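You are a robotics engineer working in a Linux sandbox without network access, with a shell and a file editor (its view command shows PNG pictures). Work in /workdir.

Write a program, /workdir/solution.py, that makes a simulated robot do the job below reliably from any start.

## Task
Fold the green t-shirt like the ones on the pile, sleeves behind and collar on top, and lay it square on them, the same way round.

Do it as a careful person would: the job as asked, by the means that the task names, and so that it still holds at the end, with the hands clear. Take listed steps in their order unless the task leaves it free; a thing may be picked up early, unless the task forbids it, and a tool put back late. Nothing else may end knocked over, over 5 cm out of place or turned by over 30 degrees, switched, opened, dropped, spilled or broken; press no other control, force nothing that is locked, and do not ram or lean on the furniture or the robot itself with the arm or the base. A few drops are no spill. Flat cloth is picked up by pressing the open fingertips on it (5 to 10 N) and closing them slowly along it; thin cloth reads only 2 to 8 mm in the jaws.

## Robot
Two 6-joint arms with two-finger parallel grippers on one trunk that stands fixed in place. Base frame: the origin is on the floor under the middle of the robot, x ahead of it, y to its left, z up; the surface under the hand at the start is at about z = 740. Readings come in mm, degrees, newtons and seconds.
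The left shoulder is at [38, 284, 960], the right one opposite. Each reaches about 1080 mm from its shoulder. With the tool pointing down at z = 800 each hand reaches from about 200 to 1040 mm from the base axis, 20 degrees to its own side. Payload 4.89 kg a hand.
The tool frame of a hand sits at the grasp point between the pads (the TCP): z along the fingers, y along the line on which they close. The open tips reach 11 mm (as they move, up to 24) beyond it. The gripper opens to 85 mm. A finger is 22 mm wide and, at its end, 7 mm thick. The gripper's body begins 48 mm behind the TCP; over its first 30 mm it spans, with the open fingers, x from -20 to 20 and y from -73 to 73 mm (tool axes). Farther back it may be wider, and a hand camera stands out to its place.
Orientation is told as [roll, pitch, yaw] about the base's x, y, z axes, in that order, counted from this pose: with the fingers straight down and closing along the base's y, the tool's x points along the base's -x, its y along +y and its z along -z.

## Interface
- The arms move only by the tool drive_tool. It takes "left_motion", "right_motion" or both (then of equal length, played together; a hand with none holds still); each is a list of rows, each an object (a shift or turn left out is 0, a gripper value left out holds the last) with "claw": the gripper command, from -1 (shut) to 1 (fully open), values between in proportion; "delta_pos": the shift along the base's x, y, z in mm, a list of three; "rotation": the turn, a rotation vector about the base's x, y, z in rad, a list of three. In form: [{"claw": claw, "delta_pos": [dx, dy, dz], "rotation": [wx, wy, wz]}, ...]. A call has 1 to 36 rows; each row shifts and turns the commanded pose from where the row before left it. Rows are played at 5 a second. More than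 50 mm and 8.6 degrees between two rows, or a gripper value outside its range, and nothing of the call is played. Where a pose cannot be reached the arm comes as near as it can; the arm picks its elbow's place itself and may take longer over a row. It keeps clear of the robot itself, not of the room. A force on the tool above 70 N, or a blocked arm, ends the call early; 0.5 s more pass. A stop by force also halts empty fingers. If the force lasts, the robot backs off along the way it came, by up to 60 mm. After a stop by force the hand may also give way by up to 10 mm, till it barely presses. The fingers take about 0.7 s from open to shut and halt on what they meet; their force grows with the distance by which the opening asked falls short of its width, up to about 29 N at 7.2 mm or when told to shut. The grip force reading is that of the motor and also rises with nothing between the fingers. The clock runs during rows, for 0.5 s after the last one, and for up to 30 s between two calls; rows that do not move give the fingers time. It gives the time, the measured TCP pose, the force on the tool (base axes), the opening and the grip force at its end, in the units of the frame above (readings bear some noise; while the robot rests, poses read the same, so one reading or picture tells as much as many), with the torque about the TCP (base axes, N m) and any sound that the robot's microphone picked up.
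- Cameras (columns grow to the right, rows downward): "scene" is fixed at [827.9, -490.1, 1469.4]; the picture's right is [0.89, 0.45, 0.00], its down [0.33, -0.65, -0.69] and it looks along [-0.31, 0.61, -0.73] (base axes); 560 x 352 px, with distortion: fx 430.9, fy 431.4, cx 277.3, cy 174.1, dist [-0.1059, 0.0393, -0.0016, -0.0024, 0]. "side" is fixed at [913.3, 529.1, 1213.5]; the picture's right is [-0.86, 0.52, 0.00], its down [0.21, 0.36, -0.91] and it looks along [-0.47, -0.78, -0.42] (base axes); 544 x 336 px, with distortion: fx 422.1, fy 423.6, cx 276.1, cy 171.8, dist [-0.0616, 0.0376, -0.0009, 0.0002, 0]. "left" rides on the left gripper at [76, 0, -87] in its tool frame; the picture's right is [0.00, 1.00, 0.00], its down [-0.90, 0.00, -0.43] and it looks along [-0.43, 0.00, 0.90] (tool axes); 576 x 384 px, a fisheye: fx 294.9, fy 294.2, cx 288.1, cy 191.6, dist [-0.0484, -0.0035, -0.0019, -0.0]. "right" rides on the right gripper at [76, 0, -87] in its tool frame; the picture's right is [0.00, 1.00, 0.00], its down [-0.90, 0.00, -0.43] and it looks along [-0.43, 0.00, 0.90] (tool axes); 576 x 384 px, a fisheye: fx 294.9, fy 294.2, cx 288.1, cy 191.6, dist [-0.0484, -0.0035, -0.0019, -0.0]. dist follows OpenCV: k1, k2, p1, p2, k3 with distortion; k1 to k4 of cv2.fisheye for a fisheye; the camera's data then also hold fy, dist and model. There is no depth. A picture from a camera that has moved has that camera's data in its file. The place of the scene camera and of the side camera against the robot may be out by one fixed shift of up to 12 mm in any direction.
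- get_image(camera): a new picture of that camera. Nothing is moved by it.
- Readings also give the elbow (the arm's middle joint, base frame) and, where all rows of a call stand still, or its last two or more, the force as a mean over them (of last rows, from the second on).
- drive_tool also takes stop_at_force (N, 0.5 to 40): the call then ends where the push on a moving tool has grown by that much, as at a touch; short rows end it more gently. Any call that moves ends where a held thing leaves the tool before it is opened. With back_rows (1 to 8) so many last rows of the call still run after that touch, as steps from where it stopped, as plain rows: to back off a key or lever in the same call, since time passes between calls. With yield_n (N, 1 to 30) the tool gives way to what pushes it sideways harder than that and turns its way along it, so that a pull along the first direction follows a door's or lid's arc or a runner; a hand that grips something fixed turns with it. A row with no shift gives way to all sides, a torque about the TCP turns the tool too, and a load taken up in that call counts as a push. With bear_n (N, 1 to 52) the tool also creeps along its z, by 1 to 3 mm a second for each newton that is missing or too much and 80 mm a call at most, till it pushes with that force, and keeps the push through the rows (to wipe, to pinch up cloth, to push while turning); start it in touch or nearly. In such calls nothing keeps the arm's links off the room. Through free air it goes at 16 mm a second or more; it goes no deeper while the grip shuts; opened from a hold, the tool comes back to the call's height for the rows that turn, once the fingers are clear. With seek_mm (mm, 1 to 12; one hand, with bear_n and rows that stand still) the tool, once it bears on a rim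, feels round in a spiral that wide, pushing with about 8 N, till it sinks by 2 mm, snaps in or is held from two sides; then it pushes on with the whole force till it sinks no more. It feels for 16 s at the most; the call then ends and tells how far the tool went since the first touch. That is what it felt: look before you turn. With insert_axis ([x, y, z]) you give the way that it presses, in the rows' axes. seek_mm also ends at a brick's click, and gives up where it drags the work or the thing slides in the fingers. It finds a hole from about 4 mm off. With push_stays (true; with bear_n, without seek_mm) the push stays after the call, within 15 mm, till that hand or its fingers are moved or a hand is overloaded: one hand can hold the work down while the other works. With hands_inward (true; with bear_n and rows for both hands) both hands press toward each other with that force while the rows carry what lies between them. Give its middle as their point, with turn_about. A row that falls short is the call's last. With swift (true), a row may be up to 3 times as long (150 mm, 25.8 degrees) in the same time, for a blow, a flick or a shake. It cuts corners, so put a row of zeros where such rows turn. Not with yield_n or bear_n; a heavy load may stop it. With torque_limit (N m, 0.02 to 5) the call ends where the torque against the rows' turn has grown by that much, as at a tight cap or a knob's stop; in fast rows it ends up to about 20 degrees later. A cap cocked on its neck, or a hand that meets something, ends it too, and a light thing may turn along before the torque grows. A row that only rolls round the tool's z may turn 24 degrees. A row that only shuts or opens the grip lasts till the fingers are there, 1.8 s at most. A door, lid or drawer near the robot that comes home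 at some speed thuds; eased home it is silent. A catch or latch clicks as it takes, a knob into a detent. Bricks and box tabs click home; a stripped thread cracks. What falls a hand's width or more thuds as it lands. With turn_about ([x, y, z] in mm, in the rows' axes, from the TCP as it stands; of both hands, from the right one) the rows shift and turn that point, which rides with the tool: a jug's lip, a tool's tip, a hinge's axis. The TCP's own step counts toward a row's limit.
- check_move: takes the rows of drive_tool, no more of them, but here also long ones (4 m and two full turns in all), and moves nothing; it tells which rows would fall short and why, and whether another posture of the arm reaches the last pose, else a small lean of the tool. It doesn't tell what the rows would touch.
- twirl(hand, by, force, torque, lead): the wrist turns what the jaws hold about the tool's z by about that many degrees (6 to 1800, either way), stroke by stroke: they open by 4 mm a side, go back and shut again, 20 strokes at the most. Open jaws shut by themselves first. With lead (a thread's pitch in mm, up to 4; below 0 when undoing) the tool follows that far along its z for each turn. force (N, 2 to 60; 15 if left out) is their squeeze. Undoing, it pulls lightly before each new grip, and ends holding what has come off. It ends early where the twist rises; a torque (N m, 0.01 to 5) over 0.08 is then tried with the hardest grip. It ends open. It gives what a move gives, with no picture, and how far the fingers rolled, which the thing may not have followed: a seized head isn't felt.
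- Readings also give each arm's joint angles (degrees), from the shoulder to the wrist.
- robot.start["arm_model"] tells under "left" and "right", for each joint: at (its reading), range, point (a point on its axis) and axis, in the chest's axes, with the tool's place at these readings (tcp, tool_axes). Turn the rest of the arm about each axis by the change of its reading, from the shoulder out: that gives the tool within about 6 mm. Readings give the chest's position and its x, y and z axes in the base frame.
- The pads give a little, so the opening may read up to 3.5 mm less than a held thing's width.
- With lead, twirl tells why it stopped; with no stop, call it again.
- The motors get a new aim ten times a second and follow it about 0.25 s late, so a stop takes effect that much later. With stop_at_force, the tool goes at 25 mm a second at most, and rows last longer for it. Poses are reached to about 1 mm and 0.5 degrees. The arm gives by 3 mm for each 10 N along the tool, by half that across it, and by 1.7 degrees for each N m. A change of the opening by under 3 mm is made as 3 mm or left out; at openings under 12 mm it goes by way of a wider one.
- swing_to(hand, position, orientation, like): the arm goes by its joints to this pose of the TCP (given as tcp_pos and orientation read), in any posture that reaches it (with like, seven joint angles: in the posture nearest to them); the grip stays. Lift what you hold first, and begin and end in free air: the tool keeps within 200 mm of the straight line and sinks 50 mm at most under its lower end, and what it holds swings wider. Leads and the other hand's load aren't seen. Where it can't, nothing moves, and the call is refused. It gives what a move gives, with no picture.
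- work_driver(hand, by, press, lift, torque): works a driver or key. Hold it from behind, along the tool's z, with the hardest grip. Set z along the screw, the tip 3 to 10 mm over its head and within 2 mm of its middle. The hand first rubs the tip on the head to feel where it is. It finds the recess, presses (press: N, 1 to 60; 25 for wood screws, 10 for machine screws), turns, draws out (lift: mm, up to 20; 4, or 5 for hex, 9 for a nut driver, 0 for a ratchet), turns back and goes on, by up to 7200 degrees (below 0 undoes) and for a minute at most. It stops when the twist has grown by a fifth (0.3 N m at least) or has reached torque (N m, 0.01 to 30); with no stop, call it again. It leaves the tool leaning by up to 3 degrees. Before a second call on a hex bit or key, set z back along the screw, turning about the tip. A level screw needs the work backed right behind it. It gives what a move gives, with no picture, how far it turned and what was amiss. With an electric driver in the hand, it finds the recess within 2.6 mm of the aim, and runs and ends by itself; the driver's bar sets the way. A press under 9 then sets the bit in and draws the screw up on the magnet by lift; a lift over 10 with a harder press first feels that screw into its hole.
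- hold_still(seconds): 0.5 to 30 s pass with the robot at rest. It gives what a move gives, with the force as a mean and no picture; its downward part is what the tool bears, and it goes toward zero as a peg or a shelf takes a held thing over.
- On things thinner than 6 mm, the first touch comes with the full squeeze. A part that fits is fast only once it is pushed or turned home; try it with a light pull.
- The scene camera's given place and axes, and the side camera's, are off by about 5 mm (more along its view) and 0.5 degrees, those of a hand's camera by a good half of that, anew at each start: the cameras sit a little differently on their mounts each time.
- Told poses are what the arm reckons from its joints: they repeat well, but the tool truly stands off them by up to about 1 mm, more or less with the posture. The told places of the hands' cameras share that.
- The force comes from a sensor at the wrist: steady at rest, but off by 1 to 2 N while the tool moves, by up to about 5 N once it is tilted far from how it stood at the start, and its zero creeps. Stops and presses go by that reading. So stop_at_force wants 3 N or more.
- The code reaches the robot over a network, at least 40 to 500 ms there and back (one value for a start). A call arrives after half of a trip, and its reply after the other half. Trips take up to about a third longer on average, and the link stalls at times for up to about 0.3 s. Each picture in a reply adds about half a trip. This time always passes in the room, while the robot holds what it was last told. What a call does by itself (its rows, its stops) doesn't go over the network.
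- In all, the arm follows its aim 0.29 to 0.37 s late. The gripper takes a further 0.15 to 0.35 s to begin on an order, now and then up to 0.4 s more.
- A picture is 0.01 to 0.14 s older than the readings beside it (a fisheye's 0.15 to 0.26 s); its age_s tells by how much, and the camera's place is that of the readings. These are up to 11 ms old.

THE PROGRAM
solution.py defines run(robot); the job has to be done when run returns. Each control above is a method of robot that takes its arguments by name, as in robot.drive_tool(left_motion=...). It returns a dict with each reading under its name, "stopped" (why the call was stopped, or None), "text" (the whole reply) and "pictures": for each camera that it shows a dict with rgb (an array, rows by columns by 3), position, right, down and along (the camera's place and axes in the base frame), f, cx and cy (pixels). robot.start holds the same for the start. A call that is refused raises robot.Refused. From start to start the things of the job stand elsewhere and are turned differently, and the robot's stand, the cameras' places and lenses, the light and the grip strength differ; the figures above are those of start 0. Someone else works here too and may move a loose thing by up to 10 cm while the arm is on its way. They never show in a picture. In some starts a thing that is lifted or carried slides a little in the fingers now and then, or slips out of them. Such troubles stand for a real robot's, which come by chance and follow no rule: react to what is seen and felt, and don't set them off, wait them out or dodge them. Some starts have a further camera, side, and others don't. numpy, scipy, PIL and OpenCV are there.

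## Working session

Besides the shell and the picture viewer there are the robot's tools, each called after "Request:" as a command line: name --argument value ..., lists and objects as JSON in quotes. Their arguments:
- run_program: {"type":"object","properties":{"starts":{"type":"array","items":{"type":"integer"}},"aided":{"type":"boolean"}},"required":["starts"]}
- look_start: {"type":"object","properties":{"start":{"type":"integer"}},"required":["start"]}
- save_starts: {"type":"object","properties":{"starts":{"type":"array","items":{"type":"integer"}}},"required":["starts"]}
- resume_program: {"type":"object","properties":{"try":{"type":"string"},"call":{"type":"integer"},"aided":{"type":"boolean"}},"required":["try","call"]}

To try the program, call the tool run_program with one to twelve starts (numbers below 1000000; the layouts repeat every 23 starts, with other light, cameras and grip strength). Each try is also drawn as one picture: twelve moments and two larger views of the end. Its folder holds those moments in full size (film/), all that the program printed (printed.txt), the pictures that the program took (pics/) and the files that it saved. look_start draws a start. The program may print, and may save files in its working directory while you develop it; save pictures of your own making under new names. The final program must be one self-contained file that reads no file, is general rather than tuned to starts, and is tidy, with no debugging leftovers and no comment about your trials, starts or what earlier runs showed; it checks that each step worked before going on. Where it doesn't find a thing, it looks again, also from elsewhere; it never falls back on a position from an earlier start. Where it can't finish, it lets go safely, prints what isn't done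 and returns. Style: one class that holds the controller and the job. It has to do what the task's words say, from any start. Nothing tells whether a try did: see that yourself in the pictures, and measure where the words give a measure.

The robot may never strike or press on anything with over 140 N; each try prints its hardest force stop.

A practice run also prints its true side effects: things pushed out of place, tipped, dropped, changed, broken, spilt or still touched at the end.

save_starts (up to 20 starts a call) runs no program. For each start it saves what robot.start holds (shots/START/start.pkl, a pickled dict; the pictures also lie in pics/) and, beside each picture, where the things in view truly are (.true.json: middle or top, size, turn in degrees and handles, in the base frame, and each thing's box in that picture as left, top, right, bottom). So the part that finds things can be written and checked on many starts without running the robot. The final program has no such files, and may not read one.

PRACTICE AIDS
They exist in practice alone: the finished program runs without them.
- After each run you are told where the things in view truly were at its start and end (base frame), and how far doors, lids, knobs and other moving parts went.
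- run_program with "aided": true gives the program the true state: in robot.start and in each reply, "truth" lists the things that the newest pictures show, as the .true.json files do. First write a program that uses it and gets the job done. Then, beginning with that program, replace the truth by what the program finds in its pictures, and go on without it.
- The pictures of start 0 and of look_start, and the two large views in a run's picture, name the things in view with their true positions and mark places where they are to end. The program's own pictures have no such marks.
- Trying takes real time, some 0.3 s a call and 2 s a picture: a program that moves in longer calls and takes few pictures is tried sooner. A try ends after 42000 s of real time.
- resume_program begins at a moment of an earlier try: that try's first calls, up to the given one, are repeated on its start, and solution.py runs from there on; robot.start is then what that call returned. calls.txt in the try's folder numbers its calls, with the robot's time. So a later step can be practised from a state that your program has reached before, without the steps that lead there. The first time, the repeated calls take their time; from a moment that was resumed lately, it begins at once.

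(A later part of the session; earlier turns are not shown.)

```bash
cd /workdir && sed -n 1,420p core.py
```

```text
"""Unfolds a crumpled t-shirt, folds it like those on the pile and lays it on them.

Lengths are in mm and angles in degrees, in the base frame. A hand pose is
[x, y, z, yaw, lean_x, lean_y]: the place of the shut fingertips, the turn about the
vertical, and how far the hand leans from the vertical toward +x and +y.
"""
import itertools

import cv2
import numpy as np
from scipy import ndimage, optimize
from scipy.spatial.transform import Rotation

TABLE = 740.0
TIP = 24.0
OPEN = 85.2
SIDE = {"left": 1.0, "right": -1.0}
HANDS = tuple(SIDE)
CELL = 2.0
GRID_X = np.arange(100.0, 1300.0, CELL)
GRID_Y = np.arange(-900.0, 1000.0, CELL)
GRID = np.stack(np.meshgrid(GRID_X, GRID_Y, indexing="ij"), -1)


def unit(degrees):
    return np.array([np.cos(np.radians(degrees)), np.sin(np.radians(degrees))])


def heading(vector):
    return float(np.degrees(np.arctan2(vector[1], vector[0])))


def wrap(degrees, period=360.0):
    return (degrees + period / 2) % period - period / 2


def claw_for(opening):
    return float(np.clip(2 * opening / OPEN - 1, -1, 1))


def place_of(cells):
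    """Base x, y of (row, column) cells of the top view."""
    return np.asarray(cells, float) * CELL + [GRID_X[0], GRID_Y[0]]


def sample(image, points):
    """Values of a top view at base x, y points."""
    cells = (np.asarray(points, float) - [GRID_X[0], GRID_Y[0]]) / CELL
    return ndimage.map_coordinates(image, np.moveaxis(cells, -1, 0).reshape(2, -1), order=1,
                                   mode="nearest").reshape(cells.shape[:-1])


def largest(mask):
    count, labels, stats, _ = cv2.connectedComponentsWithStats(mask.astype(np.uint8))
    return labels == 1 + np.argmax(stats[1:, cv2.CC_STAT_AREA]) if count > 1 else mask.astype(bool)


def area_of(mask):
    return float(mask.sum() * CELL ** 2)


def outline_of(mask):
    """Anticlockwise outline of a blob, with points about 2 mm apart."""
    contours, _ = cv2.findContours(mask.astype(np.uint8), cv2.RETR_EXTERNAL, cv2.CHAIN_APPROX_NONE)
    line = place_of(max(contours, key=len)[:, 0, ::-1])
    if cv2.contourArea(line.astype(np.float32), True) < 0:
        line = line[::-1]
    line = ndimage.gaussian_filter1d(line, 1.0, axis=0, mode="wrap")
    line = np.vstack([line, line[:1]])
    run = np.r_[0, np.cumsum(np.linalg.norm(np.diff(line, axis=0), axis=1))]
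    at = np.arange(0, run[-1], 2.0)
    return np.c_[np.interp(at, run, line[:, 0]), np.interp(at, run, line[:, 1])]


def depth_of(mask):
    """Distance from a blob's outline: positive inside, negative outside."""
    mask = mask.astype(np.uint8)
    inside = cv2.distanceTransform(mask, cv2.DIST_L2, cv2.DIST_MASK_PRECISE)
    outside = cv2.distanceTransform(1 - mask, cv2.DIST_L2, cv2.DIST_MASK_PRECISE)
    return CELL * np.where(mask, inside - 0.5, 0.5 - outside)


def to_base(frame, along, across=0.0):
    """A frame is [x, y, heading]; its first axis points to the collar."""
    return frame[:2] + np.multiply.outer(along, unit(frame[2])) + np.multiply.outer(across, unit(frame[2] + 90))


def to_frame(frame, points):
    return (points - frame[:2]) @ np.c_[unit(frame[2]), unit(frame[2] + 90)]


def points_along(polygon, spacing=6.0):
    corners = np.vstack([polygon, polygon[:1]])
    return np.vstack([np.linspace(a, b, 1 + int(np.linalg.norm(b - a) / spacing), endpoint=False)
                      for a, b in zip(corners, corners[1:])])


def hull_of(mask):
    corners = cv2.convexHull(np.argwhere(mask)[:, ::-1].astype(np.int32))
    return cv2.fillConvexPoly(np.zeros(mask.shape, np.uint8), corners, 1).astype(bool)


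def box_of(mask, way):
    """A frame in the middle of a four-sided blob, along its sides that head roughly this way, and its size."""
    frame, outline = np.r_[GRID[mask].mean(0), way], outline_of(mask)
    for _ in range(3):
        line = to_frame(frame, outline)
        ends = np.percentile(line[:, 0], [2, 98])
        middle = line[np.abs(line[:, 0] - ends.mean()) < 0.33 * np.ptp(ends)]
        edges = [middle[side * (middle[:, 1] - middle[:, 1].mean()) > 0] for side in (1, -1)]
        slopes, offsets = np.transpose([np.polyfit(*edge.T, 1) for edge in edges])
        frame = np.r_[to_base(frame, ends.mean(), offsets.mean()), frame[2] + np.degrees(np.arctan(slopes.mean()))]
    return frame, np.array([np.ptp(ends), np.ptp(offsets)]) + CELL


def corners_of(frame, size):
    return to_base(frame, *(np.array([[1, 1, -1, -1], [1, -1, -1, 1]]) * np.reshape(size, (2, 1)) / 2))


def fit_shape(mask, polygon, headings, held=None):
    """The frame in which a polygon holds a blob and shares the most outline with it.
    `held` is a frame on the edge that the hands laid down last; that edge is a fold and is not shared."""
    cell, size = 4.0, 300
    filled = cv2.fillPoly(np.zeros((size, size), np.uint8), [np.int32((polygon[:, ::-1] / cell + size / 3) * 16)], 1, shift=4)
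    depth = (depth_of(filled) * cell / CELL).astype(np.float32)
    middle = GRID[mask].mean(0)
    line = outline_of(mask)[::2]
    free = np.ones(len(line)) if held is None else 1.0 * (to_frame(held, line)[:, 0] < -45)
    terms = [(np.exp(-(depth / 9) ** 2), free), (np.clip((depth + 10) / 30, -2, 0), np.ones(len(line)))]

    def score(frame):
        cells = to_frame(frame, line).T / cell + size / 3
        return sum(ndimage.map_coordinates(merit, cells, order=1, mode="nearest") @ weights for merit, weights in terms)

    frames = []
    for way in headings:
        cells = to_frame(np.r_[middle, way], line) / cell
        corner = cells.min(0)
        cells = np.minimum(np.round(cells - corner), size - 2).astype(int)
        scores = 0
        for merit, weights in terms:
            stencil = np.zeros(cells.max(0) + 1, np.float32)
            np.add.at(stencil, tuple(cells.T), weights)
            scores = scores + cv2.matchTemplate(merit, stencil, cv2.TM_CCORR)
        shift = (np.array(np.unravel_index(np.argmax(scores), scores.shape)) - size / 3 - corner) * cell
        frames.append(np.r_[to_base(np.r_[middle, way], *-shift), way])
    fits = [optimize.minimize(lambda frame: -score(frame), start, method="Nelder-Mead", options={
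        "initial_simplex": np.vstack([start, start + np.diag([4, 4, 1.5])]), "xatol": 0.2, "fatol": 0.1})
        for start in sorted(frames, key=score)[-5:]]
    return min(fits, key=lambda fit: fit.fun).x


def pixels_of(picture, points):
    """Where base points show in a hand camera's picture, and their angle off its axis."""
    rays = points - np.asarray(picture["position"])
    x, y, z = (rays @ np.asarray(picture[axis]) for axis in ("right", "down", "along"))
    radius = np.hypot(x, y) + 1e-9
    angle = np.arctan2(radius, z)
    scale = angle * np.polyval([*picture["dist"][3::-1], 1.0], angle ** 2) / radius
    return picture["cx"] + picture["f"] * x * scale, picture["cy"] + picture["fy"] * y * scale, angle


def free_of_fingers(picture, opening):
    """The part of a hand camera's picture that the gripper leaves free."""
    rows, columns = np.indices(picture["rgb"].shape[:2])
    side = np.abs(columns - picture["cx"]) / picture["f"]
    down = (rows - picture["cy"]) / picture["fy"]
    free = down < 0.115
    if opening > 80:
        free |= down < np.interp(side, [0, 0.18, 0.27, 0.28, 0.42, 0.55, 0.75, 0.9],
                                 [0.53, 0.53, 0.45, 0.115, 0.115, 0.29, 0.33, 0.6])
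    return free


def top_view(picture, height):
    """A picture laid out on the level plane at a height: its colours and how far to trust each cell."""
    points = np.dstack([GRID, np.full(GRID.shape[:2], height)])
    column, row, angle = pixels_of(picture, points)
    column, row = column.astype(np.float32), row.astype(np.float32)
    colours = cv2.remap(picture["rgb"], column, row, cv2.INTER_LINEAR).astype(np.float32)
    free = cv2.remap(free_of_fingers(picture, picture["opening"]).astype(np.float32), column, row, cv2.INTER_LINEAR)
    rays = points - np.asarray(picture["position"])
    steep = np.abs(rays[..., 2]) / np.linalg.norm(rays, axis=-1)
    return colours, ((free > 0.99) & (angle < 1.0)) * steep ** 12


def greenness(colours):
    red, green, blue = np.moveaxis(colours, -1, 0)
    return np.clip(0.5 + 4 * ((green - np.maximum(red, blue)) / (green + red + 20) - 0.035), 0, 1)


def redness(colours):
    red, green, blue = np.moveaxis(colours, -1, 0)
    return np.clip(0.5 + 4 * ((red + blue - 2 * green) / (red + green + 20) - 0.15), 0, 1) * (red > 1.3 * blue)


def whiteness(colours, cloth):
    return (colours > cloth * [1.55, 1.05, 1.5]).all(-1) & (greenness(colours) < 0.6)


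def woodiness(colours):
    red, _, blue = np.moveaxis(colours, -1, 0)
    return (red - blue > 0.14 * (red + blue)) & (red > 60)


def glare(colours):
    red, _, blue = np.moveaxis(colours, -1, 0)
    return ((red > 190) & (red > blue + 3)) | (red > 235)


def blend(pictures, height, measure):
    """A measure of colour in the top view, merged from several pictures, and the cells that were seen."""
    views = [top_view(picture, height) for picture in pictures]
    weight = sum(trust for _, trust in views)
    return sum(measure(colours) * trust for colours, trust in views) / np.maximum(weight, 1e-12), weight > 0


def turn_of(poses):
    poses = np.atleast_2d(poses)
    zero = np.zeros(len(poses))
    return (Rotation.from_rotvec(np.c_[-poses[:, 5], poses[:, 4], zero], degrees=True)
            * Rotation.from_rotvec(np.c_[zero, zero, poses[:, 3]], degrees=True))


def arm_balls(hand, poses):
    """Balls that cover the arm at each pose, their radii, and how far each pose is within reach."""
    poses, side = np.atleast_2d(poses), SIDE[hand]
    axes = turn_of(poses).as_matrix()
    x, y, z = -axes[:, :, 0], axes[:, :, 1], -axes[:, :, 2]
    shoulder = np.array([60.0, 420.0 * side, 960.0])
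    tcp = poses[:, :3] - TIP * z
    wrist = tcp - 242 * z
    offset = wrist - shoulder
    swing = np.arctan2(offset[:, 1], offset[:, 0]) + side * np.arcsin(
        np.minimum(134 / np.hypot(offset[:, 0], offset[:, 1]), 1))
    ahead = np.c_[np.cos(swing), np.sin(swing), 0 * swing]
    outward = side * np.c_[-np.sin(swing), np.cos(swing), 0 * swing]
    link = side * np.cross(z, outward)
    link /= np.linalg.norm(link, axis=1, keepdims=True)
    knuckle = wrist - 100 * link
    cuff = knuckle + 127 * outward
    run, rise = ((knuckle - shoulder) * ahead).sum(1), knuckle[:, 2] - shoulder[2]
    stretch = np.hypot(run, rise)
    raised = np.arctan2(rise, run) + np.arccos(np.clip((425 ** 2 + stretch ** 2 - 392 ** 2) / (850 * stretch), -1, 1))
    elbow = shoulder + 425 * (np.cos(raised)[:, None] * ahead + np.outer(np.sin(raised), [0, 0, 1]))
    upright_roll = np.degrees(swing) - poses[:, 3]
    roll = upright_roll + wrap(np.degrees(np.arctan2((link * y).sum(1), -(link * x).sum(1))) - upright_roll)
    balls = [(elbow, 65), (elbow - 135 * outward, 65)]
    balls += [(elbow + (cuff - elbow) * part, 45) for part in (0.2, 0.4, 0.6, 0.8, 1.0)]
    balls += [((cuff + knuckle) / 2, 45), (knuckle - 15 * link, 50), ((knuckle + wrist) / 2, 45),
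              (wrist - 20 * z, 47), (wrist + 40 * z, 45), (wrist + 100 * z, 42), (wrist + 155 * z, 40),
              (tcp - 50 * z + 45 * y, 26), (tcp - 50 * z - 45 * y, 26), (tcp, 24), (tcp + 84 * x - 103 * z, 33)]
    slack = np.minimum.reduce([808 - stretch, run - 150, 3 * (165 - np.abs(roll)), 3 * (172 - np.abs(poses[:, 3]))])
    return (np.stack([centre for centre, _ in balls], 1).astype(np.float32),
            np.array([radius for _, radius in balls], np.float32), slack)


def room_between(left, right, radii):
    """Least distance between two sets of arm balls, broadcast over their leading axes."""
    apart = np.linalg.norm(left[..., :, None, :] - right[..., None, :, :], axis=-1)
    return (apart - radii[:, None] - radii[None, :]).min((-2, -1))


class ShirtFolder:
    """The controller and the job."""

    PRESS = 7.0
    HOVER = 85.0
    # Half the flat shirt's outline, from the middle of the hem to the middle of the collar, in body widths.
    HALF = np.array([[0, 0], [0, 0.5], [0.835, 0.5], [0.825, 0.62], [1.105, 0.737], [1.245, 0.5], [1.39, 0.15], [1.345, 0]])
    HEM, CUFF, SHOULDER, NECK = 1, 4, 5, 6
    # How far the job has got. From FLAT to PACKET this is also the number of folds made.
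    HEAP, FLAT, STRIP, PACKET, STACKED = -1, 0, 2, 3, 4
    # For each stage on the table: the height of the cameras, half their distance and the height of the cloth's outline.
    VIEWS = {-1: (330, 130, 12), 0: (430, 160, 3), 1: (400, 130, 8), 2: (400, 130, 8), 3: (330, 110, 16)}
    # Seconds after which a barely neat shirt may stay, after which none is folded anew, and after which the job is given up.
    LAST_POLISH, LAST_REDO, LAST_STEP = 450.0, 680.0, 1080.0

    def __init__(self, robot):
        self.robot = robot
        self.state = robot.start
        # Cautious bounds for the first moves, until the table's edges have been seen.
        self.near, self.far, self.left_edge = 200.0, 880.0, 300.0
        self.pile = self.pile_size = self.pile_top = self.pile_home = self.width = None
        self.place = self.last_lay = self.wrong = None
        self.stage = self.HEAP
        self.room = 25.0
        self.touch_ups = 0
        self.chance = np.random.default_rng(0)
        self.pictures = []
        self.gripping = []

    def note(self, text):
        print(f"{self.state['t']:.0f} s: {text}")

    # ---- Motion

    def pose(self, hand):
        turn = Rotation.from_euler("xyz", self.state[f"{hand}_orientation"], degrees=True)
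        up = turn.apply([0, 0, 1.0])
        lean = up[:2] * np.degrees(np.arccos(min(up[2], 1.0))) / max(np.hypot(*up[:2]), 1e-9)
        yaw = (turn_of([0, 0, 0, 0, *lean]).inv() * turn).as_rotvec(degrees=True)[0, 2]
        return np.r_[np.array(self.state[f"{hand}_tcp_pos"]) - TIP * up, yaw, lean]

    def holds(self, hand, least=0.7):
        return hand in self.gripping and least < self.state[f"{hand}_finger_gap"] < 28

    def check_grips(self):
        if not all(self.holds(hand) for hand in self.gripping):
            raise RuntimeError("a hand has no cloth in it")

    def drive(self, rows, **options):
        for first in range(0, len(next(iter(rows.values()))), 36):
            self.state = self.robot.drive_tool(
                **{f"{hand}_motion": motion[first:first + 36] for hand, motion in rows.items()}, **options)
            if self.state["stopped"]:
                raise RuntimeError(f"a move ended early ({self.state['stopped']})")

    def move(self, tracks, openings=None, step=48.0, rest=0):
        """Takes each hand through its poses, all in step. Free hands reach the openings, one a pose, on the way."""
        last = {hand: self.pose(hand) for hand in tracks}
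        last_opening = {hand: self.state[f"{hand}_finger_gap"] for hand in tracks}
        rows = {hand: [] for hand in tracks}
        for index, goals in enumerate(zip(*tracks.values())):
            goals = dict(zip(tracks, np.array(goals, float)))
            turns = {hand: np.linalg.norm(goal[3:] - last[hand][3:]) for hand, goal in goals.items()}
            count = int(np.ceil(max(max((np.linalg.norm(goal[:3] - last[hand][:3]) + 0.42 * turns[hand]) / step,
                                        turns[hand] / 8.2, 1e-3) for hand, goal in goals.items())))
            for hand, goal in goals.items():
                poses = np.linspace(last[hand], goal, count + 1)
                turn = turn_of(poses)
                shifts = np.diff(poses[:, :3] + turn.apply([0, 0, TIP]), axis=0)
                for number, (shift, rotation) in enumerate(zip(shifts, (turn[1:] * turn[:-1].inv()).as_rotvec())):
                    rows[hand].append({"delta_pos": shift.tolist(), "rotation": rotation.tolist()})
                    if openings and hand not in self.gripping:
                        rows[hand][-1]["claw"] = claw_for(
                            np.interp(number + 1, [0, count], [last_opening[hand], openings[index]]))
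                last[hand] = goal
                if openings:
                    last_opening[hand] = openings[index]
        for motion in rows.values():
            motion += [{"delta_pos": [0, 0, 0]}] * rest
        self.drive(rows)
        if any(np.linalg.norm(self.pose(hand)[:3] - last[hand][:3]) > 20 for hand in tracks):
            if "other arm" in self.state["text"]:
                self.room = min(self.room + 8, 49)
            raise RuntimeError("a hand did not get where it was sent")

    def usable(self, hand, poses):
        """Arm balls at these poses, and which poses are in reach and clear of the wall and the table."""
        balls, radii, slack = arm_balls(hand, poses)
        wall = self.far - np.where(balls[:, :, 2] + radii > TABLE + 170, 75, 15)
        camera_and_knuckles = (balls[:, :, 2] - radii)[:, [-1, -3, -4]]
        clear = (balls[:, :, 0] + radii < wall).all(1) & (camera_and_knuckles > TABLE + np.array([10, 4, 4])).all(1)
        return balls, radii, clear & (slack > 0)

    def lean_for(self, aims, former=None, pinching=False):
        """Leans the hands as little off their aims as reach and each other demand, also on the way from
        former poses. Gives cost and poses. A hand without an aim is taken to be parked."""
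        poses, balls, costs, midway = {}, {}, {}, {}
        for hand in HANDS:
            if hand not in aims:
                balls[hand], radii, _ = arm_balls(hand, self.parked(hand))
                costs[hand], midway[hand] = np.zeros(1), balls[hand]
                continue
            aim = aims[hand]
            if pinching:
                leans = aim[4:] + np.outer([0, 10, -10, 20, -20, 30, -30, 40, -40, 48, -48], unit(aim[3]))
            else:
                leans = np.array([aim[4:], [0, 0]]
                                 + [size * unit(way) for size in (12, 22, 33, 43, 52, 62) for way in range(0, 360, 45)])
            options = np.c_[np.tile(aim[:4], (len(leans), 1)), leans]
            covers, radii, good = self.usable(hand, options)
            if not good.any():
                return np.inf, None
            poses[hand], balls[hand], costs[hand] = options[good], covers[good], np.linalg.norm(leans[good] - aim[4:], axis=1)
            if former is not None:
                midway[hand], _, slack = arm_balls(hand, (poses[hand] + former[hand]) / 2)
                costs[hand] += 0.4 * np.linalg.norm(leans[good] - former[hand][4:], axis=1) - np.minimum(slack, 0)
        cost = costs["left"][:, None] + costs["right"][None]
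        room = room_between(balls["left"][:, None], balls["right"][None], radii)
        if former is not None:
            cost += 5 * np.maximum(self.room - 3 - room_between(midway["left"][:, None], midway["right"][None], radii), 0)
        if pinching and len(aims) == 2:
            left, right = (arm_balls(hand, poses[hand] + [0, 0, self.HOVER, 0, 0, 0])[0] for hand in HANDS)
            room = np.minimum(room, room_between(left[:, None], right[None], radii) + 5)
        cost[room <= self.room] = np.inf
        best = np.unravel_index(np.argmin(cost), cost.shape)
        return cost[best], {hand: poses[hand][index] for hand, index in zip(HANDS, best) if hand in aims}

    def fit_tracks(self, tracks, former=None, limit=np.inf):
        """Leans for whole tracks, which begin with a pinch unless they follow on former poses.
        Gives the worst cost and the tracks."""
        worst, fitted = 0.0, {hand: [] for hand in tracks}
        for aims in zip(*tracks.values()):
            cost, former = self.lean_for(dict(zip(tracks, aims)), former, former is None)
            if cost >= limit:
                return np.inf, None
            worst = max(worst, cost)
            for hand in tracks:
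                fitted[hand].append(former[hand])
        return worst, fitted

    def carry(self, tracks, **options):
        """Moves hands that hold the cloth, leaning them as needed, and checks that they still hold it."""
        _, fitted = self.fit_tracks(tracks, {hand: self.pose(hand) for hand in tracks})
        if fitted is None:
            raise RuntimeError("the way is out of reach")
        self.move(fitted, **options)
        self.check_grips()

    def above(self, hand, pose, height):
        """A pose so much higher, drawn in toward the robot where the reach demands it."""
        poses = pose + np.outer(np.arange(0, 70, 10), [-1, 0, 0, 0, 0, 0]) + [0, 0, height, 0, 0, 0]
        return poses[np.argmax(np.minimum(arm_balls(hand, poses)[2], 0))]

    def parked(self, hand):
        return np.array([430.0, max(480.0, self.left_edge - 90) if hand == "left" else -430.0, 1100.0, 0, 0, 0])

    def travel(self, goals, opening=OPEN):
```

```bash
cd /workdir && sed -n 420,800p core.py
```

```text
    def travel(self, goals, opening=OPEN):
        """Takes the hands to poses above the table by a way on which the arms do not meet."""
        here = {hand: self.pose(hand) for hand in HANDS}
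        goals = {**here, **goals}
        raised = {hand: self.above(hand, pose, max(TABLE + 90 - pose[2], 0)) for hand, pose in here.items()}
        aside = {hand: self.parked(hand) for hand in HANDS}
        routes = [[]]
        for one, other in (HANDS, HANDS[::-1]):
            routes.append([{one: goals[one], other: raised[other]}])
            routes.append([{one: aside[one], other: raised[other]}, {one: aside[one], other: goals[other]}])
        routes.append([aside])
        best = None
        for route in routes:
            stops = [raised, *route, goals]
            poses = {hand: np.vstack([np.linspace(a[hand], b[hand], 16) for a, b in zip(stops, stops[1:])])
                     for hand in HANDS}
            (left, radii, left_slack), (right, _, right_slack) = (arm_balls(hand, poses[hand]) for hand in HANDS)
            room = min(room_between(left, right, radii).min(), 30 + left_slack.min(), 30 + right_slack.min(), 18)
            if best is None or room > best[0]:
                best = room, stops
        stops = [stop for stop in best[1] if any(np.abs(stop[hand] - here[hand]).max() > 1 for hand in HANDS)] or [goals] * 4
        self.move({hand: [stop[hand] for stop in stops] for hand in HANDS}, [opening] * len(stops), rest=1)

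    # ---- Seeing

    def snap(self, hand):
        reply = self.robot.get_image(camera=hand)
        return {**reply["pictures"][hand], "opening": self.state[f"{hand}_finger_gap"]}

    def look(self, centre, height, apart):
        """Brings both cameras above a place and takes their pictures."""
        x = min(centre[0] - 0.12 * height, self.far - 170)
        for drawn_in in range(0, 400, 40):
            aims = {hand: [x - drawn_in * (hand == "left" and centre[1] < -200),
                           centre[1] + apart * SIDE[hand] - drawn_in * np.sign(centre[1]), TABLE + height, 0, 0, 0]
                    for hand in HANDS}
            cost, poses = self.lean_for(aims)
            if cost <= 32:
                break
        if poses is None:
            raise RuntimeError("there is no place to look from")
        self.travel(poses)
        self.pictures = [self.snap(hand) for hand in HANDS]

    def cloth(self, height):
        """The shirt's blob in the top view, print included."""
        green, _ = blend(self.pictures, height, greenness)
        on_table = (GRID[..., 0] > self.near - 120) & (GRID[..., 0] < self.far)
        return ndimage.binary_fill_holes(largest((cv2.GaussianBlur(green, (0, 0), 0.7) > 0.5) & on_table))

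    def print_on(self, mask, height):
        """Where the white print on the shirt's front shows amid its blob."""
        inner = depth_of(mask) > 8
        views = [top_view(picture, height) for picture in self.pictures]
        cloth = np.median(np.vstack([colours[inner & (trust > 0)] for colours, trust in views]), axis=0)
        return (blend(self.pictures, height, lambda colours: whiteness(colours, cloth))[0] > 0.5) & inner

    def find_table(self):
        """The table's near, left and far edge. Glare counts as table, but not toward the wall behind it."""
        wood, bright = (blend(self.pictures, TABLE, measure)[0] for measure in (woodiness, glare))
        top = largest(cv2.morphologyEx(np.uint8(wood + bright > 0.5), cv2.MORPH_OPEN, np.ones((9, 9))))
        if area_of(top) < 2e5:
            raise RuntimeError("the table is not in view")
        columns = np.flatnonzero(top.sum(0) * CELL > 250)
        self.near = float(np.percentile(GRID_X[top[:, columns].argmax(0)], 40))
        rows = np.flatnonzero((GRID_X > self.near + 20) & (GRID_X < self.near + 400))
        self.left_edge = float(np.percentile(GRID_Y[-1 - top[rows, ::-1].argmax(1)], 60))
        top &= cv2.morphologyEx(np.uint8(wood > 0.5), cv2.MORPH_OPEN, np.ones((5, 5))) > 0
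        self.far = float(np.clip(np.percentile(GRID_X[-1 - top[::-1, columns].argmax(0)], 60), self.near + 660, self.near + 715))

    def find_pile(self, centre):
        """Looks at the pile from two places for the place, size and height of its top shirt."""
        def top_shirt(views, height):
            return ndimage.binary_fill_holes(largest(blend(views, height, redness)[0] > 0.5))

        for _ in range(3):
            self.look_at_pile(centre)
            masks = [[top_shirt([picture], TABLE + height) for picture in self.pictures] for height in (20, 60)]
            seen = max(masks[0], key=area_of)
            if area_of(seen) < 3e3:
                raise RuntimeError("the pile is not in view")
            centre, former = GRID[seen].mean(0), centre
            if all(2e4 < area_of(mask) < 8e4 for pair in masks for mask in pair) and np.linalg.norm(centre - former) < 70:
                break
        else:
            raise RuntimeError("the pile is not in full view")
        low, high = (GRID[a].mean(0) - GRID[b].mean(0) for a, b in masks)
        rim = float(np.interp(low @ (low - high) / ((low - high) @ (low - high)), [-1, 2], [TABLE - 20, TABLE + 100]))
        self.pile_top = rim + 10
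        mask = top_shirt(self.pictures, rim - 4)
        _, sides, way = cv2.minAreaRect(outline_of(mask).astype(np.float32))
        self.pile, self.pile_size = box_of(mask, way + 90 * (sides[1] > sides[0]))
        line = to_frame(self.pile, outline_of(mask))
        notch = [self.pile_size[0] / 2 - np.median(end * line[(np.abs(line[:, 1]) < 20) & (end * line[:, 0] > 0), 0])
                 for end in (1, -1)]
        self.pile[2] = wrap(self.pile[2] + 180 * (notch[1] > notch[0]))

    def look_at_pile(self, centre):
        self.pictures = []
        here = self.pose("right")[:2]
        ends = sorted((np.array([min(centre[0] - 40, self.far - 170), centre[1] + shift]) for shift in (90, -90)),
                      key=lambda end: np.linalg.norm(end - here))
        for end in ends:
            _, poses = self.lean_for({"right": [*end, TABLE + 290, 0, 0, 0], "left": self.parked("left")})
            if poses is None:
                raise RuntimeError("the pile is out of reach")
            self.travel(poses)
            self.pictures.append(self.snap("right"))

    def survey(self):
        """Finds the table's edges, the pile and the shirt, from other places if they do not show at once."""
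        middle = (self.pose("left")[1] + self.pose("right")[1]) / 2
        self.pictures = []
        for shift in (0, -200, 200):
            for lean in (10, -12):
                self.travel({hand: np.array([480, middle + shift + 250 * SIDE[hand], TABLE + 400, 0, lean, 0]) for hand in HANDS})
                self.pictures += [self.snap(hand) for hand in HANDS]
            self.find_table()
            pile, shirt = largest(blend(self.pictures, TABLE + 30, redness)[0] > 0.5), self.cloth(TABLE + 25)
            if min(area_of(pile), area_of(shirt)) > 5e3:
                self.find_pile(GRID[pile].mean(0))
                self.width = 1.39 * self.pile_size[0]
                self.place = GRID[shirt].mean(0)
                return
        raise RuntimeError("the pile or the shirt is not in view")

    def find_shirt(self):
        """The shirt's blob, seen from right above it. Searches along the table if it is not where it was left."""
        height, apart, thickness = self.VIEWS[self.stage]
        for y in (0, -300, 300, 0):
            self.look(self.place, height, apart)
            mask = self.cloth(TABLE + thickness)
            seen = area_of(mask) > 5e3
            self.place, former = GRID[mask].mean(0) if seen else np.array([self.near + 350, y]), self.place
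            if seen and np.linalg.norm(self.place - former) < 140:
                return mask
        raise RuntimeError("the shirt is not in view")

    def work_place(self):
        """Where the hem is to lie when the shirt is spread, collar near, between the pile and the table's end."""
        hem = np.array([max(self.near + 10, 340) + 1.44 * self.width, min(0, self.left_edge - 255), 180])
        while hem[1] < self.left_edge - 255:
            if self.off_pile(to_base(hem, *points_along(self.shape()).T)).min() > 45 and hem[1] > self.pile_edge():
                break
            hem[1] += 5
        return hem[:2]

    def pile_edge(self):
        return float(corners_of(self.pile, self.pile_size)[:, 1].max())

    def off_pile(self, places):
        """How far places lie outside the pile's outline; negative on it."""
        return (np.abs(to_frame(self.pile, places)) - self.pile_size / 2).max(-1)

    def floor_at(self, place):
        """The height of what lies under the cloth within a finger's reach of a place."""
        return self.pile_top if self.off_pile(place) < 32 else TABLE

    def shape(self, folded=()):
        """The shirt's outline in its frame, with these sides (+1, -1) folded in."""
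        half = self.HALF * self.width
        narrow = np.vstack([half[:self.HEM + 1], half[self.SHOULDER:]])
        narrow[2, 0] = np.interp(self.pile_size[1] / 2, *narrow[[3, 2], ::-1].T)
        narrow[1:3, 1] = self.pile_size[1] / 2
        return np.vstack([narrow if 1 in folded else half, ((narrow if -1 in folded else half) * [1, -1])[-2:0:-1]])

    def misfits(self, mask, frame, folded=()):
        """How far the hem, the sides and the collar end lie off the shape, each at its worst but for a few points."""
        points = points_along(self.shape(folded))
        off = np.abs(sample(depth_of(mask), to_base(frame, *points.T)))
        along, across = points.T / self.width
        parts = [(along < 0.01) & (np.abs(across) < 0.4), (along > 0.15) & (along < 0.75),
                 (along > 1.25) & (np.abs(across) < 0.3)]
        return np.array([np.percentile(off[part], 85) for part in parts])

    # ---- Gripping

    def plan_grips(self, choices, limit=np.inf):
        """Picks the easiest of several choices, each a cost and a grip for each hand that takes part. A grip is a
        closing heading and a track that begins at the pinch, with yaws counted from there. Gives the tracks or None."""
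        options = []
        for cost, grips in choices:
            ways = [[(0.6 * abs(off) + 0.02 * abs(yaw + 60 * SIDE[hand]), np.array(track, float) + [0, 0, 0, yaw, 0, 0])
                     for off in (0, -20, 20, -40, 40) for yaw in wrap(closing + off - 90, 180) + np.array([-180, 0, 180])
                     if abs(yaw) < 165] for hand, (closing, track) in grips.items()]
            options += [(cost + sum(extra for extra, _ in pick), dict(zip(grips, (track for _, track in pick))))
                        for pick in itertools.product(*ways)]
        best = None
        for cost, tracks in sorted(options, key=lambda option: option[0]):
            if cost >= limit:
                break
            extra, fitted = self.fit_tracks(tracks, limit=limit - cost)
            if fitted is not None:
                limit, best = cost + extra, fitted
        return best

    def drift_at(self, hand, place, height):
        """How far the cloth round a place lies off where the last look showed it, as a hovering hand sees it."""
        green, seen = blend([self.snap(hand)], height, greenness)
        points = GRID[seen & (np.linalg.norm(GRID - place, axis=-1) < 55)]
        if len(points) < 300:
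            return np.zeros(2)
        now = sample(green, points) > 0.5
        then = cv2.GaussianBlur(np.float32(blend(self.pictures, height, greenness)[0] > 0.5), (0, 0), 0.8)
        shifts = np.array(list(itertools.product(np.arange(-14, 15, 2.0), repeat=2)))
        errors = np.array([np.abs(sample(then, points - shift) - now).mean() for shift in shifts])
        best = np.argmin(errors + 6e-4 * np.linalg.norm(shifts, axis=1))
        if errors[best] > 0.2:
            raise RuntimeError("the cloth is not where it was seen")
        return shifts[best]

    def pinch(self, plan, inward, opening, height, least=0.7):
        """Pinches cloth of a height where the tracks begin. The finger on the inward side keeps its place.
        A hand that gets less than the least thickness tries again, wider and farther in."""
        poses = {hand: track[0] for hand, track in plan.items()}
        self.travel({hand: self.above(hand, poses[hand], self.HOVER) if hand in poses else self.parked(hand)
                     for hand in HANDS}, opening)
        poses = {hand: pose + [*self.drift_at(hand, pose[:2], pose[2] + height), 0, 0, 0, 0] for hand, pose in poses.items()}
        ways = {hand: unit(pose[3] + 90) * np.copysign(1, unit(pose[3] + 90) @ inward[hand]) for hand, pose in poses.items()}
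        for wanted in (least, 0.7, 0.7):
            on_table = all(pose[2] == TABLE for pose in poses.values())
            self.move({hand: [pose + [0, 0, 6 if on_table else 14, 0, 0, 0]] for hand, pose in poses.items()}, step=30)
            self.gripping = list(plan)
            self.drive({hand: [{"delta_pos": [0, 0, -0.1]}] * (3 if on_table else 8)
                        + [{"claw": claw_for(gap), "delta_pos": [*(ways[hand] * opening / 12), 0.2]}
                           for gap in np.linspace(opening, 0, 7)[1:]]
                        + [{"delta_pos": [0, 0, 0.1]}] * 2 for hand in poses}, bear_n=self.PRESS)
            poses = {hand: pose + [*(6 * ways[hand]), 0, 0, 0, 0] for hand, pose in poses.items() if not self.holds(hand, wanted)}
            if not poses:
                return
            self.let_go(list(poses), rise=40)
            opening += 10
            self.move({hand: [self.above(hand, pose, 50)] * 3 for hand, pose in poses.items()}, [opening] * 3)
        raise RuntimeError("a pinch came up empty")

    def lift_along(self, plan, last, step):
        """Takes pinched cloth along the tracks up to a pose. If a hand loses it on the way up, it is laid back."""
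        try:
            self.move({hand: track[1:last + 1] for hand, track in plan.items()}, step=step, rest=1)
            self.check_grips()
        except RuntimeError:
            passed = np.argmin(sum(np.linalg.norm((np.array(track[:last + 1]) - self.pose(hand))[:, :3], axis=1)
                                   for hand, track in plan.items()))
            self.move({hand: track[passed:] if passed > 3 else [*track[passed:0:-1], track[0] + [0, 0, 14, 0, 0, 0]]
                       for hand, track in plan.items()}, step=step)
            self.let_go(list(plan))
            raise

    def let_go(self, hands, opening=22.0, rise=90.0):
        """Opens a little and lifts the hands."""
        poses = {hand: self.pose(hand) for hand in hands}
        self.gripping = [hand for hand in self.gripping if hand not in hands]
        self.drive({hand: [{"claw": claw_for(opening)}] for hand in hands})
        self.move({hand: [self.above(hand, pose, height) for height in (30, rise)] for hand, pose in poses.items()}, step=30)

    def inside(self, mask, place, depth):
        """The point nearest to a place that lies so deep in a blob."""
        points = GRID[depth_of(mask) >= depth]
        return points[np.argmin(np.linalg.norm(points - place, axis=1))]

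    # ---- Unfolding

    # The way of the hands as they lay a hanging shirt out: how far before the end, and how high.
    LAY = [(425, 470), (425, 405), (365, 320), (255, 190), (135, 80), (45, 30), (0, 12)]

    def tension(self):
        line = self.pose("left")[:3] - self.pose("right")[:3]
        pull = np.array(self.state["right_wrist_force"]) - np.array(self.state["left_wrist_force"])
        return float(pull @ line / np.linalg.norm(line) / 2)

    def on_free_table(self, mask):
        return mask & (GRID[..., 0] > self.near) & (GRID[..., 1] < self.left_edge) & (self.off_pile(GRID) > 24)

    def pick_grips(self, mask):
        """Two places to hang the shirt from: the hem's corners if they show and have not just failed to flatten it;
        else the ends of an edge that was not held last; on a heap, its two farthest ends.
        Also tells whether they are the hem's, the one on the frame's left first."""
        end, by_hem = self.last_lay or (None, False)
        frame = fit_shape(mask, self.shape(), range(0, 360, 6), None if by_hem else end)
        depth = depth_of(mask)
        shared = np.abs(sample(depth, to_base(frame, *points_along(self.shape()).T))) < 12
        mask = self.on_free_table(mask)
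        if shared.mean() > 0.3 and area_of(mask) > 0.85 * self.width ** 2:
            pairs = [((self.HEM, 1), (self.HEM, -1))] + [
                ((one, side), (other, side * turn)) for one, other, turn in (
                    (self.CUFF, self.NECK, -1), (self.CUFF, self.CUFF, -1), (self.CUFF, self.HEM, 1), (self.CUFF, self.NECK, 1))
                for side in (1, -1)]
            for pair in pairs[int(by_hem and end[2] == 0):]:
                marks = np.array([to_base(frame, *(self.HALF[mark] * [1, side] * self.width)) for mark, side in pair])
                hem = pair is pairs[0]
                if (np.abs(sample(depth, marks)) < (55 if hem else 35)).all():
                    return [self.inside(mask, mark, 12 if hem else 13) for mark in marks], hem
        rim = cv2.convexHull(np.argwhere(depth_of(mask) >= 13).astype(np.int32))
        if end is not None:
            pairs = [pair for pair in itertools.combinations(place_of(cv2.approxPolyDP(rim, 16 / CELL, True)[:, 0]), 2)
                     if to_frame(end, np.array(pair))[:, 0].min() < -70 and np.linalg.norm(pair[0] - pair[1]) > 170]
            if pairs:
                return list(min(pairs, key=lambda pair: abs(np.linalg.norm(pair[0] - pair[1]) - 0.92 * self.width) / 2
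                                + np.abs(sample(depth, np.linspace(*pair)) - 13).mean() + 35 * self.chance.random())), False
        pairs = itertools.combinations(place_of(rim[:, 0]), 2)
        return list(max(pairs, key=lambda pair: np.linalg.norm(pair[0] - pair[1]))), False

    def pair_tracks(self, stops, span):
        """Tracks of two hands a span apart. A stop is their middle, their height and the heading from right to left."""
        return {hand: np.array([[*(middle + SIDE[hand] * span / 2 * unit(line)), TABLE + z, line, 0, 0]
                                for middle, z, line in stops]) for hand in HANDS}

    def lay_stops(self, end, line):
        """The stops of a lay that ends in a frame, after a first one at which the shirt is drawn taut."""
        drop = 0 if end[2] == 0 else 45
        hang = to_base(end, -295.0)
        hang[0] = min(hang[0], 600)
        return [(hang, 490 - drop, line)] + [(to_base(end, -run), z - drop * z / 470, line) for run, z in self.LAY]

    def cross_lay(self, line):
        """Where a lay along the table ends best, so that the hands can swap the corners that trail."""
        near_hand = "left" if line else "right"
        costs, liked = {}, self.work_place()[1] + 230
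        for y in np.arange(self.left_edge - 40, min(self.pile_edge() + 400, self.left_edge - 41), -40):
            end = np.array([max(self.near + 45, 350) + 145, y, 90])
            tracks = self.pair_tracks(self.lay_stops(end, line)[2::5], 320)
            leans = [self.lean_for({hand: [*track[stop, :3], 0, 0, 0] for hand, track in tracks.items()})[0] for stop in (0, 1)]
            corner = [end[0] + 165, y - (300 if line else 360), TABLE, 45 * SIDE[near_hand], 0, 0]
            costs[tuple(end)] = max(12, *leans) + self.lean_for({near_hand: corner})[0] + 0.02 * abs(y - liked)
        return np.array(min(costs, key=costs.get))

    def plan_lay(self, places, owners, lays):
        """Plans to take places in one of these orders of hands and to lay them out in one of these ways."""
        choices = []
        for order, (end, line) in itertools.product(owners, lays):
            held = dict(zip(order, places))
            first = wrap(heading(held["left"] - held["right"]) - 90) + 90
            if abs(first - 90) > 125:
                continue
            stops = self.lay_stops(end, line)
            middle, span = np.mean(places, axis=0), np.linalg.norm(places[0] - places[1])
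            rising = [(middle + part * (stops[0][0] - middle), 150 + part * (stops[0][1] - 150), first + part * (line - first))
                      for part in (0.25, 0.5, 0.75, 1)]
            parts = [self.pair_tracks([(middle, 0, first), (middle, 150, first)], span),
                     self.pair_tracks(rising, np.clip(span - 25, 200, max(260, span - 70))), self.pair_tracks(stops[2::5], 295)]
            tracks = {hand: np.vstack([part[hand] for part in parts]) - [0, 0, 0, first, 0, 0] for hand in HANDS}
            for hand, track in tracks.items():
                track[0, 2] = self.floor_at(held[hand])
            choices.append((0.1 * abs(line - first), {hand: (first + 90, tracks[hand]) for hand in HANDS}))
        return self.plan_grips(choices)

    def spread(self, mask, face_up):
        """Lifts the shirt by two places, draws it taut and lays it out. Hem corners that the hands can take the
        right way round are laid ahead, which leaves the shirt face down with the collar near. Else it is laid along
        the table if it fits there, so that either hand can take either corner next."""
        thickness = self.VIEWS[self.stage][2]
        if area_of(self.on_free_table(mask)) < 0.5 * area_of(mask) and self.off_pile(GRID[mask]).min() < -40:
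            self.take_off(mask)
            return
        places, hem = self.pick_grips(mask)
        self.stage, self.last_lay, self.touch_ups = self.FLAT, None, 0
        lays, plan = [(np.r_[self.work_place() - [15, 0], 0], 90)], None
        if hem:
            plan = self.plan_lay(places, [HANDS if face_up else HANDS[::-1]], lays)
        elif np.linalg.norm(places[0] - places[1]) > 345:
            plan = self.plan_lay(places, [HANDS, HANDS[::-1]], lays)
        if plan is None:
            lays = [(self.cross_lay(line), line) for line in (180, 0)]
            plan = self.plan_lay(places, [HANDS, HANDS[::-1]], lays)
        if plan is None:
            self.drag_away(mask, [(place, heading(self.place - place)) for place in places], 30.0, thickness)
            return
        ends = {hand: track[-1] for hand, track in plan.items()}
        end, line = min(lays, key=lambda lay: abs(wrap(lay[1] - heading(ends["left"] - ends["right"]))))
        stops = self.lay_stops(end, line)

        def tracks(stops, span):
            return {hand: [[x, y, max(z, self.floor_at([x, y]) + 12), ends[hand][3], 0, 0] for x, y, z in track[:, :3]]
                    for hand, track in self.pair_tracks(stops, span).items()}

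        def in_reach(span):
            return self.fit_tracks(tracks([stops[0], stops[2], stops[-1]], span), ends)[1] is not None

        self.pinch(plan, {hand: self.place - track[0][:2] for hand, track in plan.items()}, 30.0 if hem else 40.0, thickness)
        self.move({hand: track[1:-2] for hand, track in plan.items()}, rest=3)
        self.check_grips()
```

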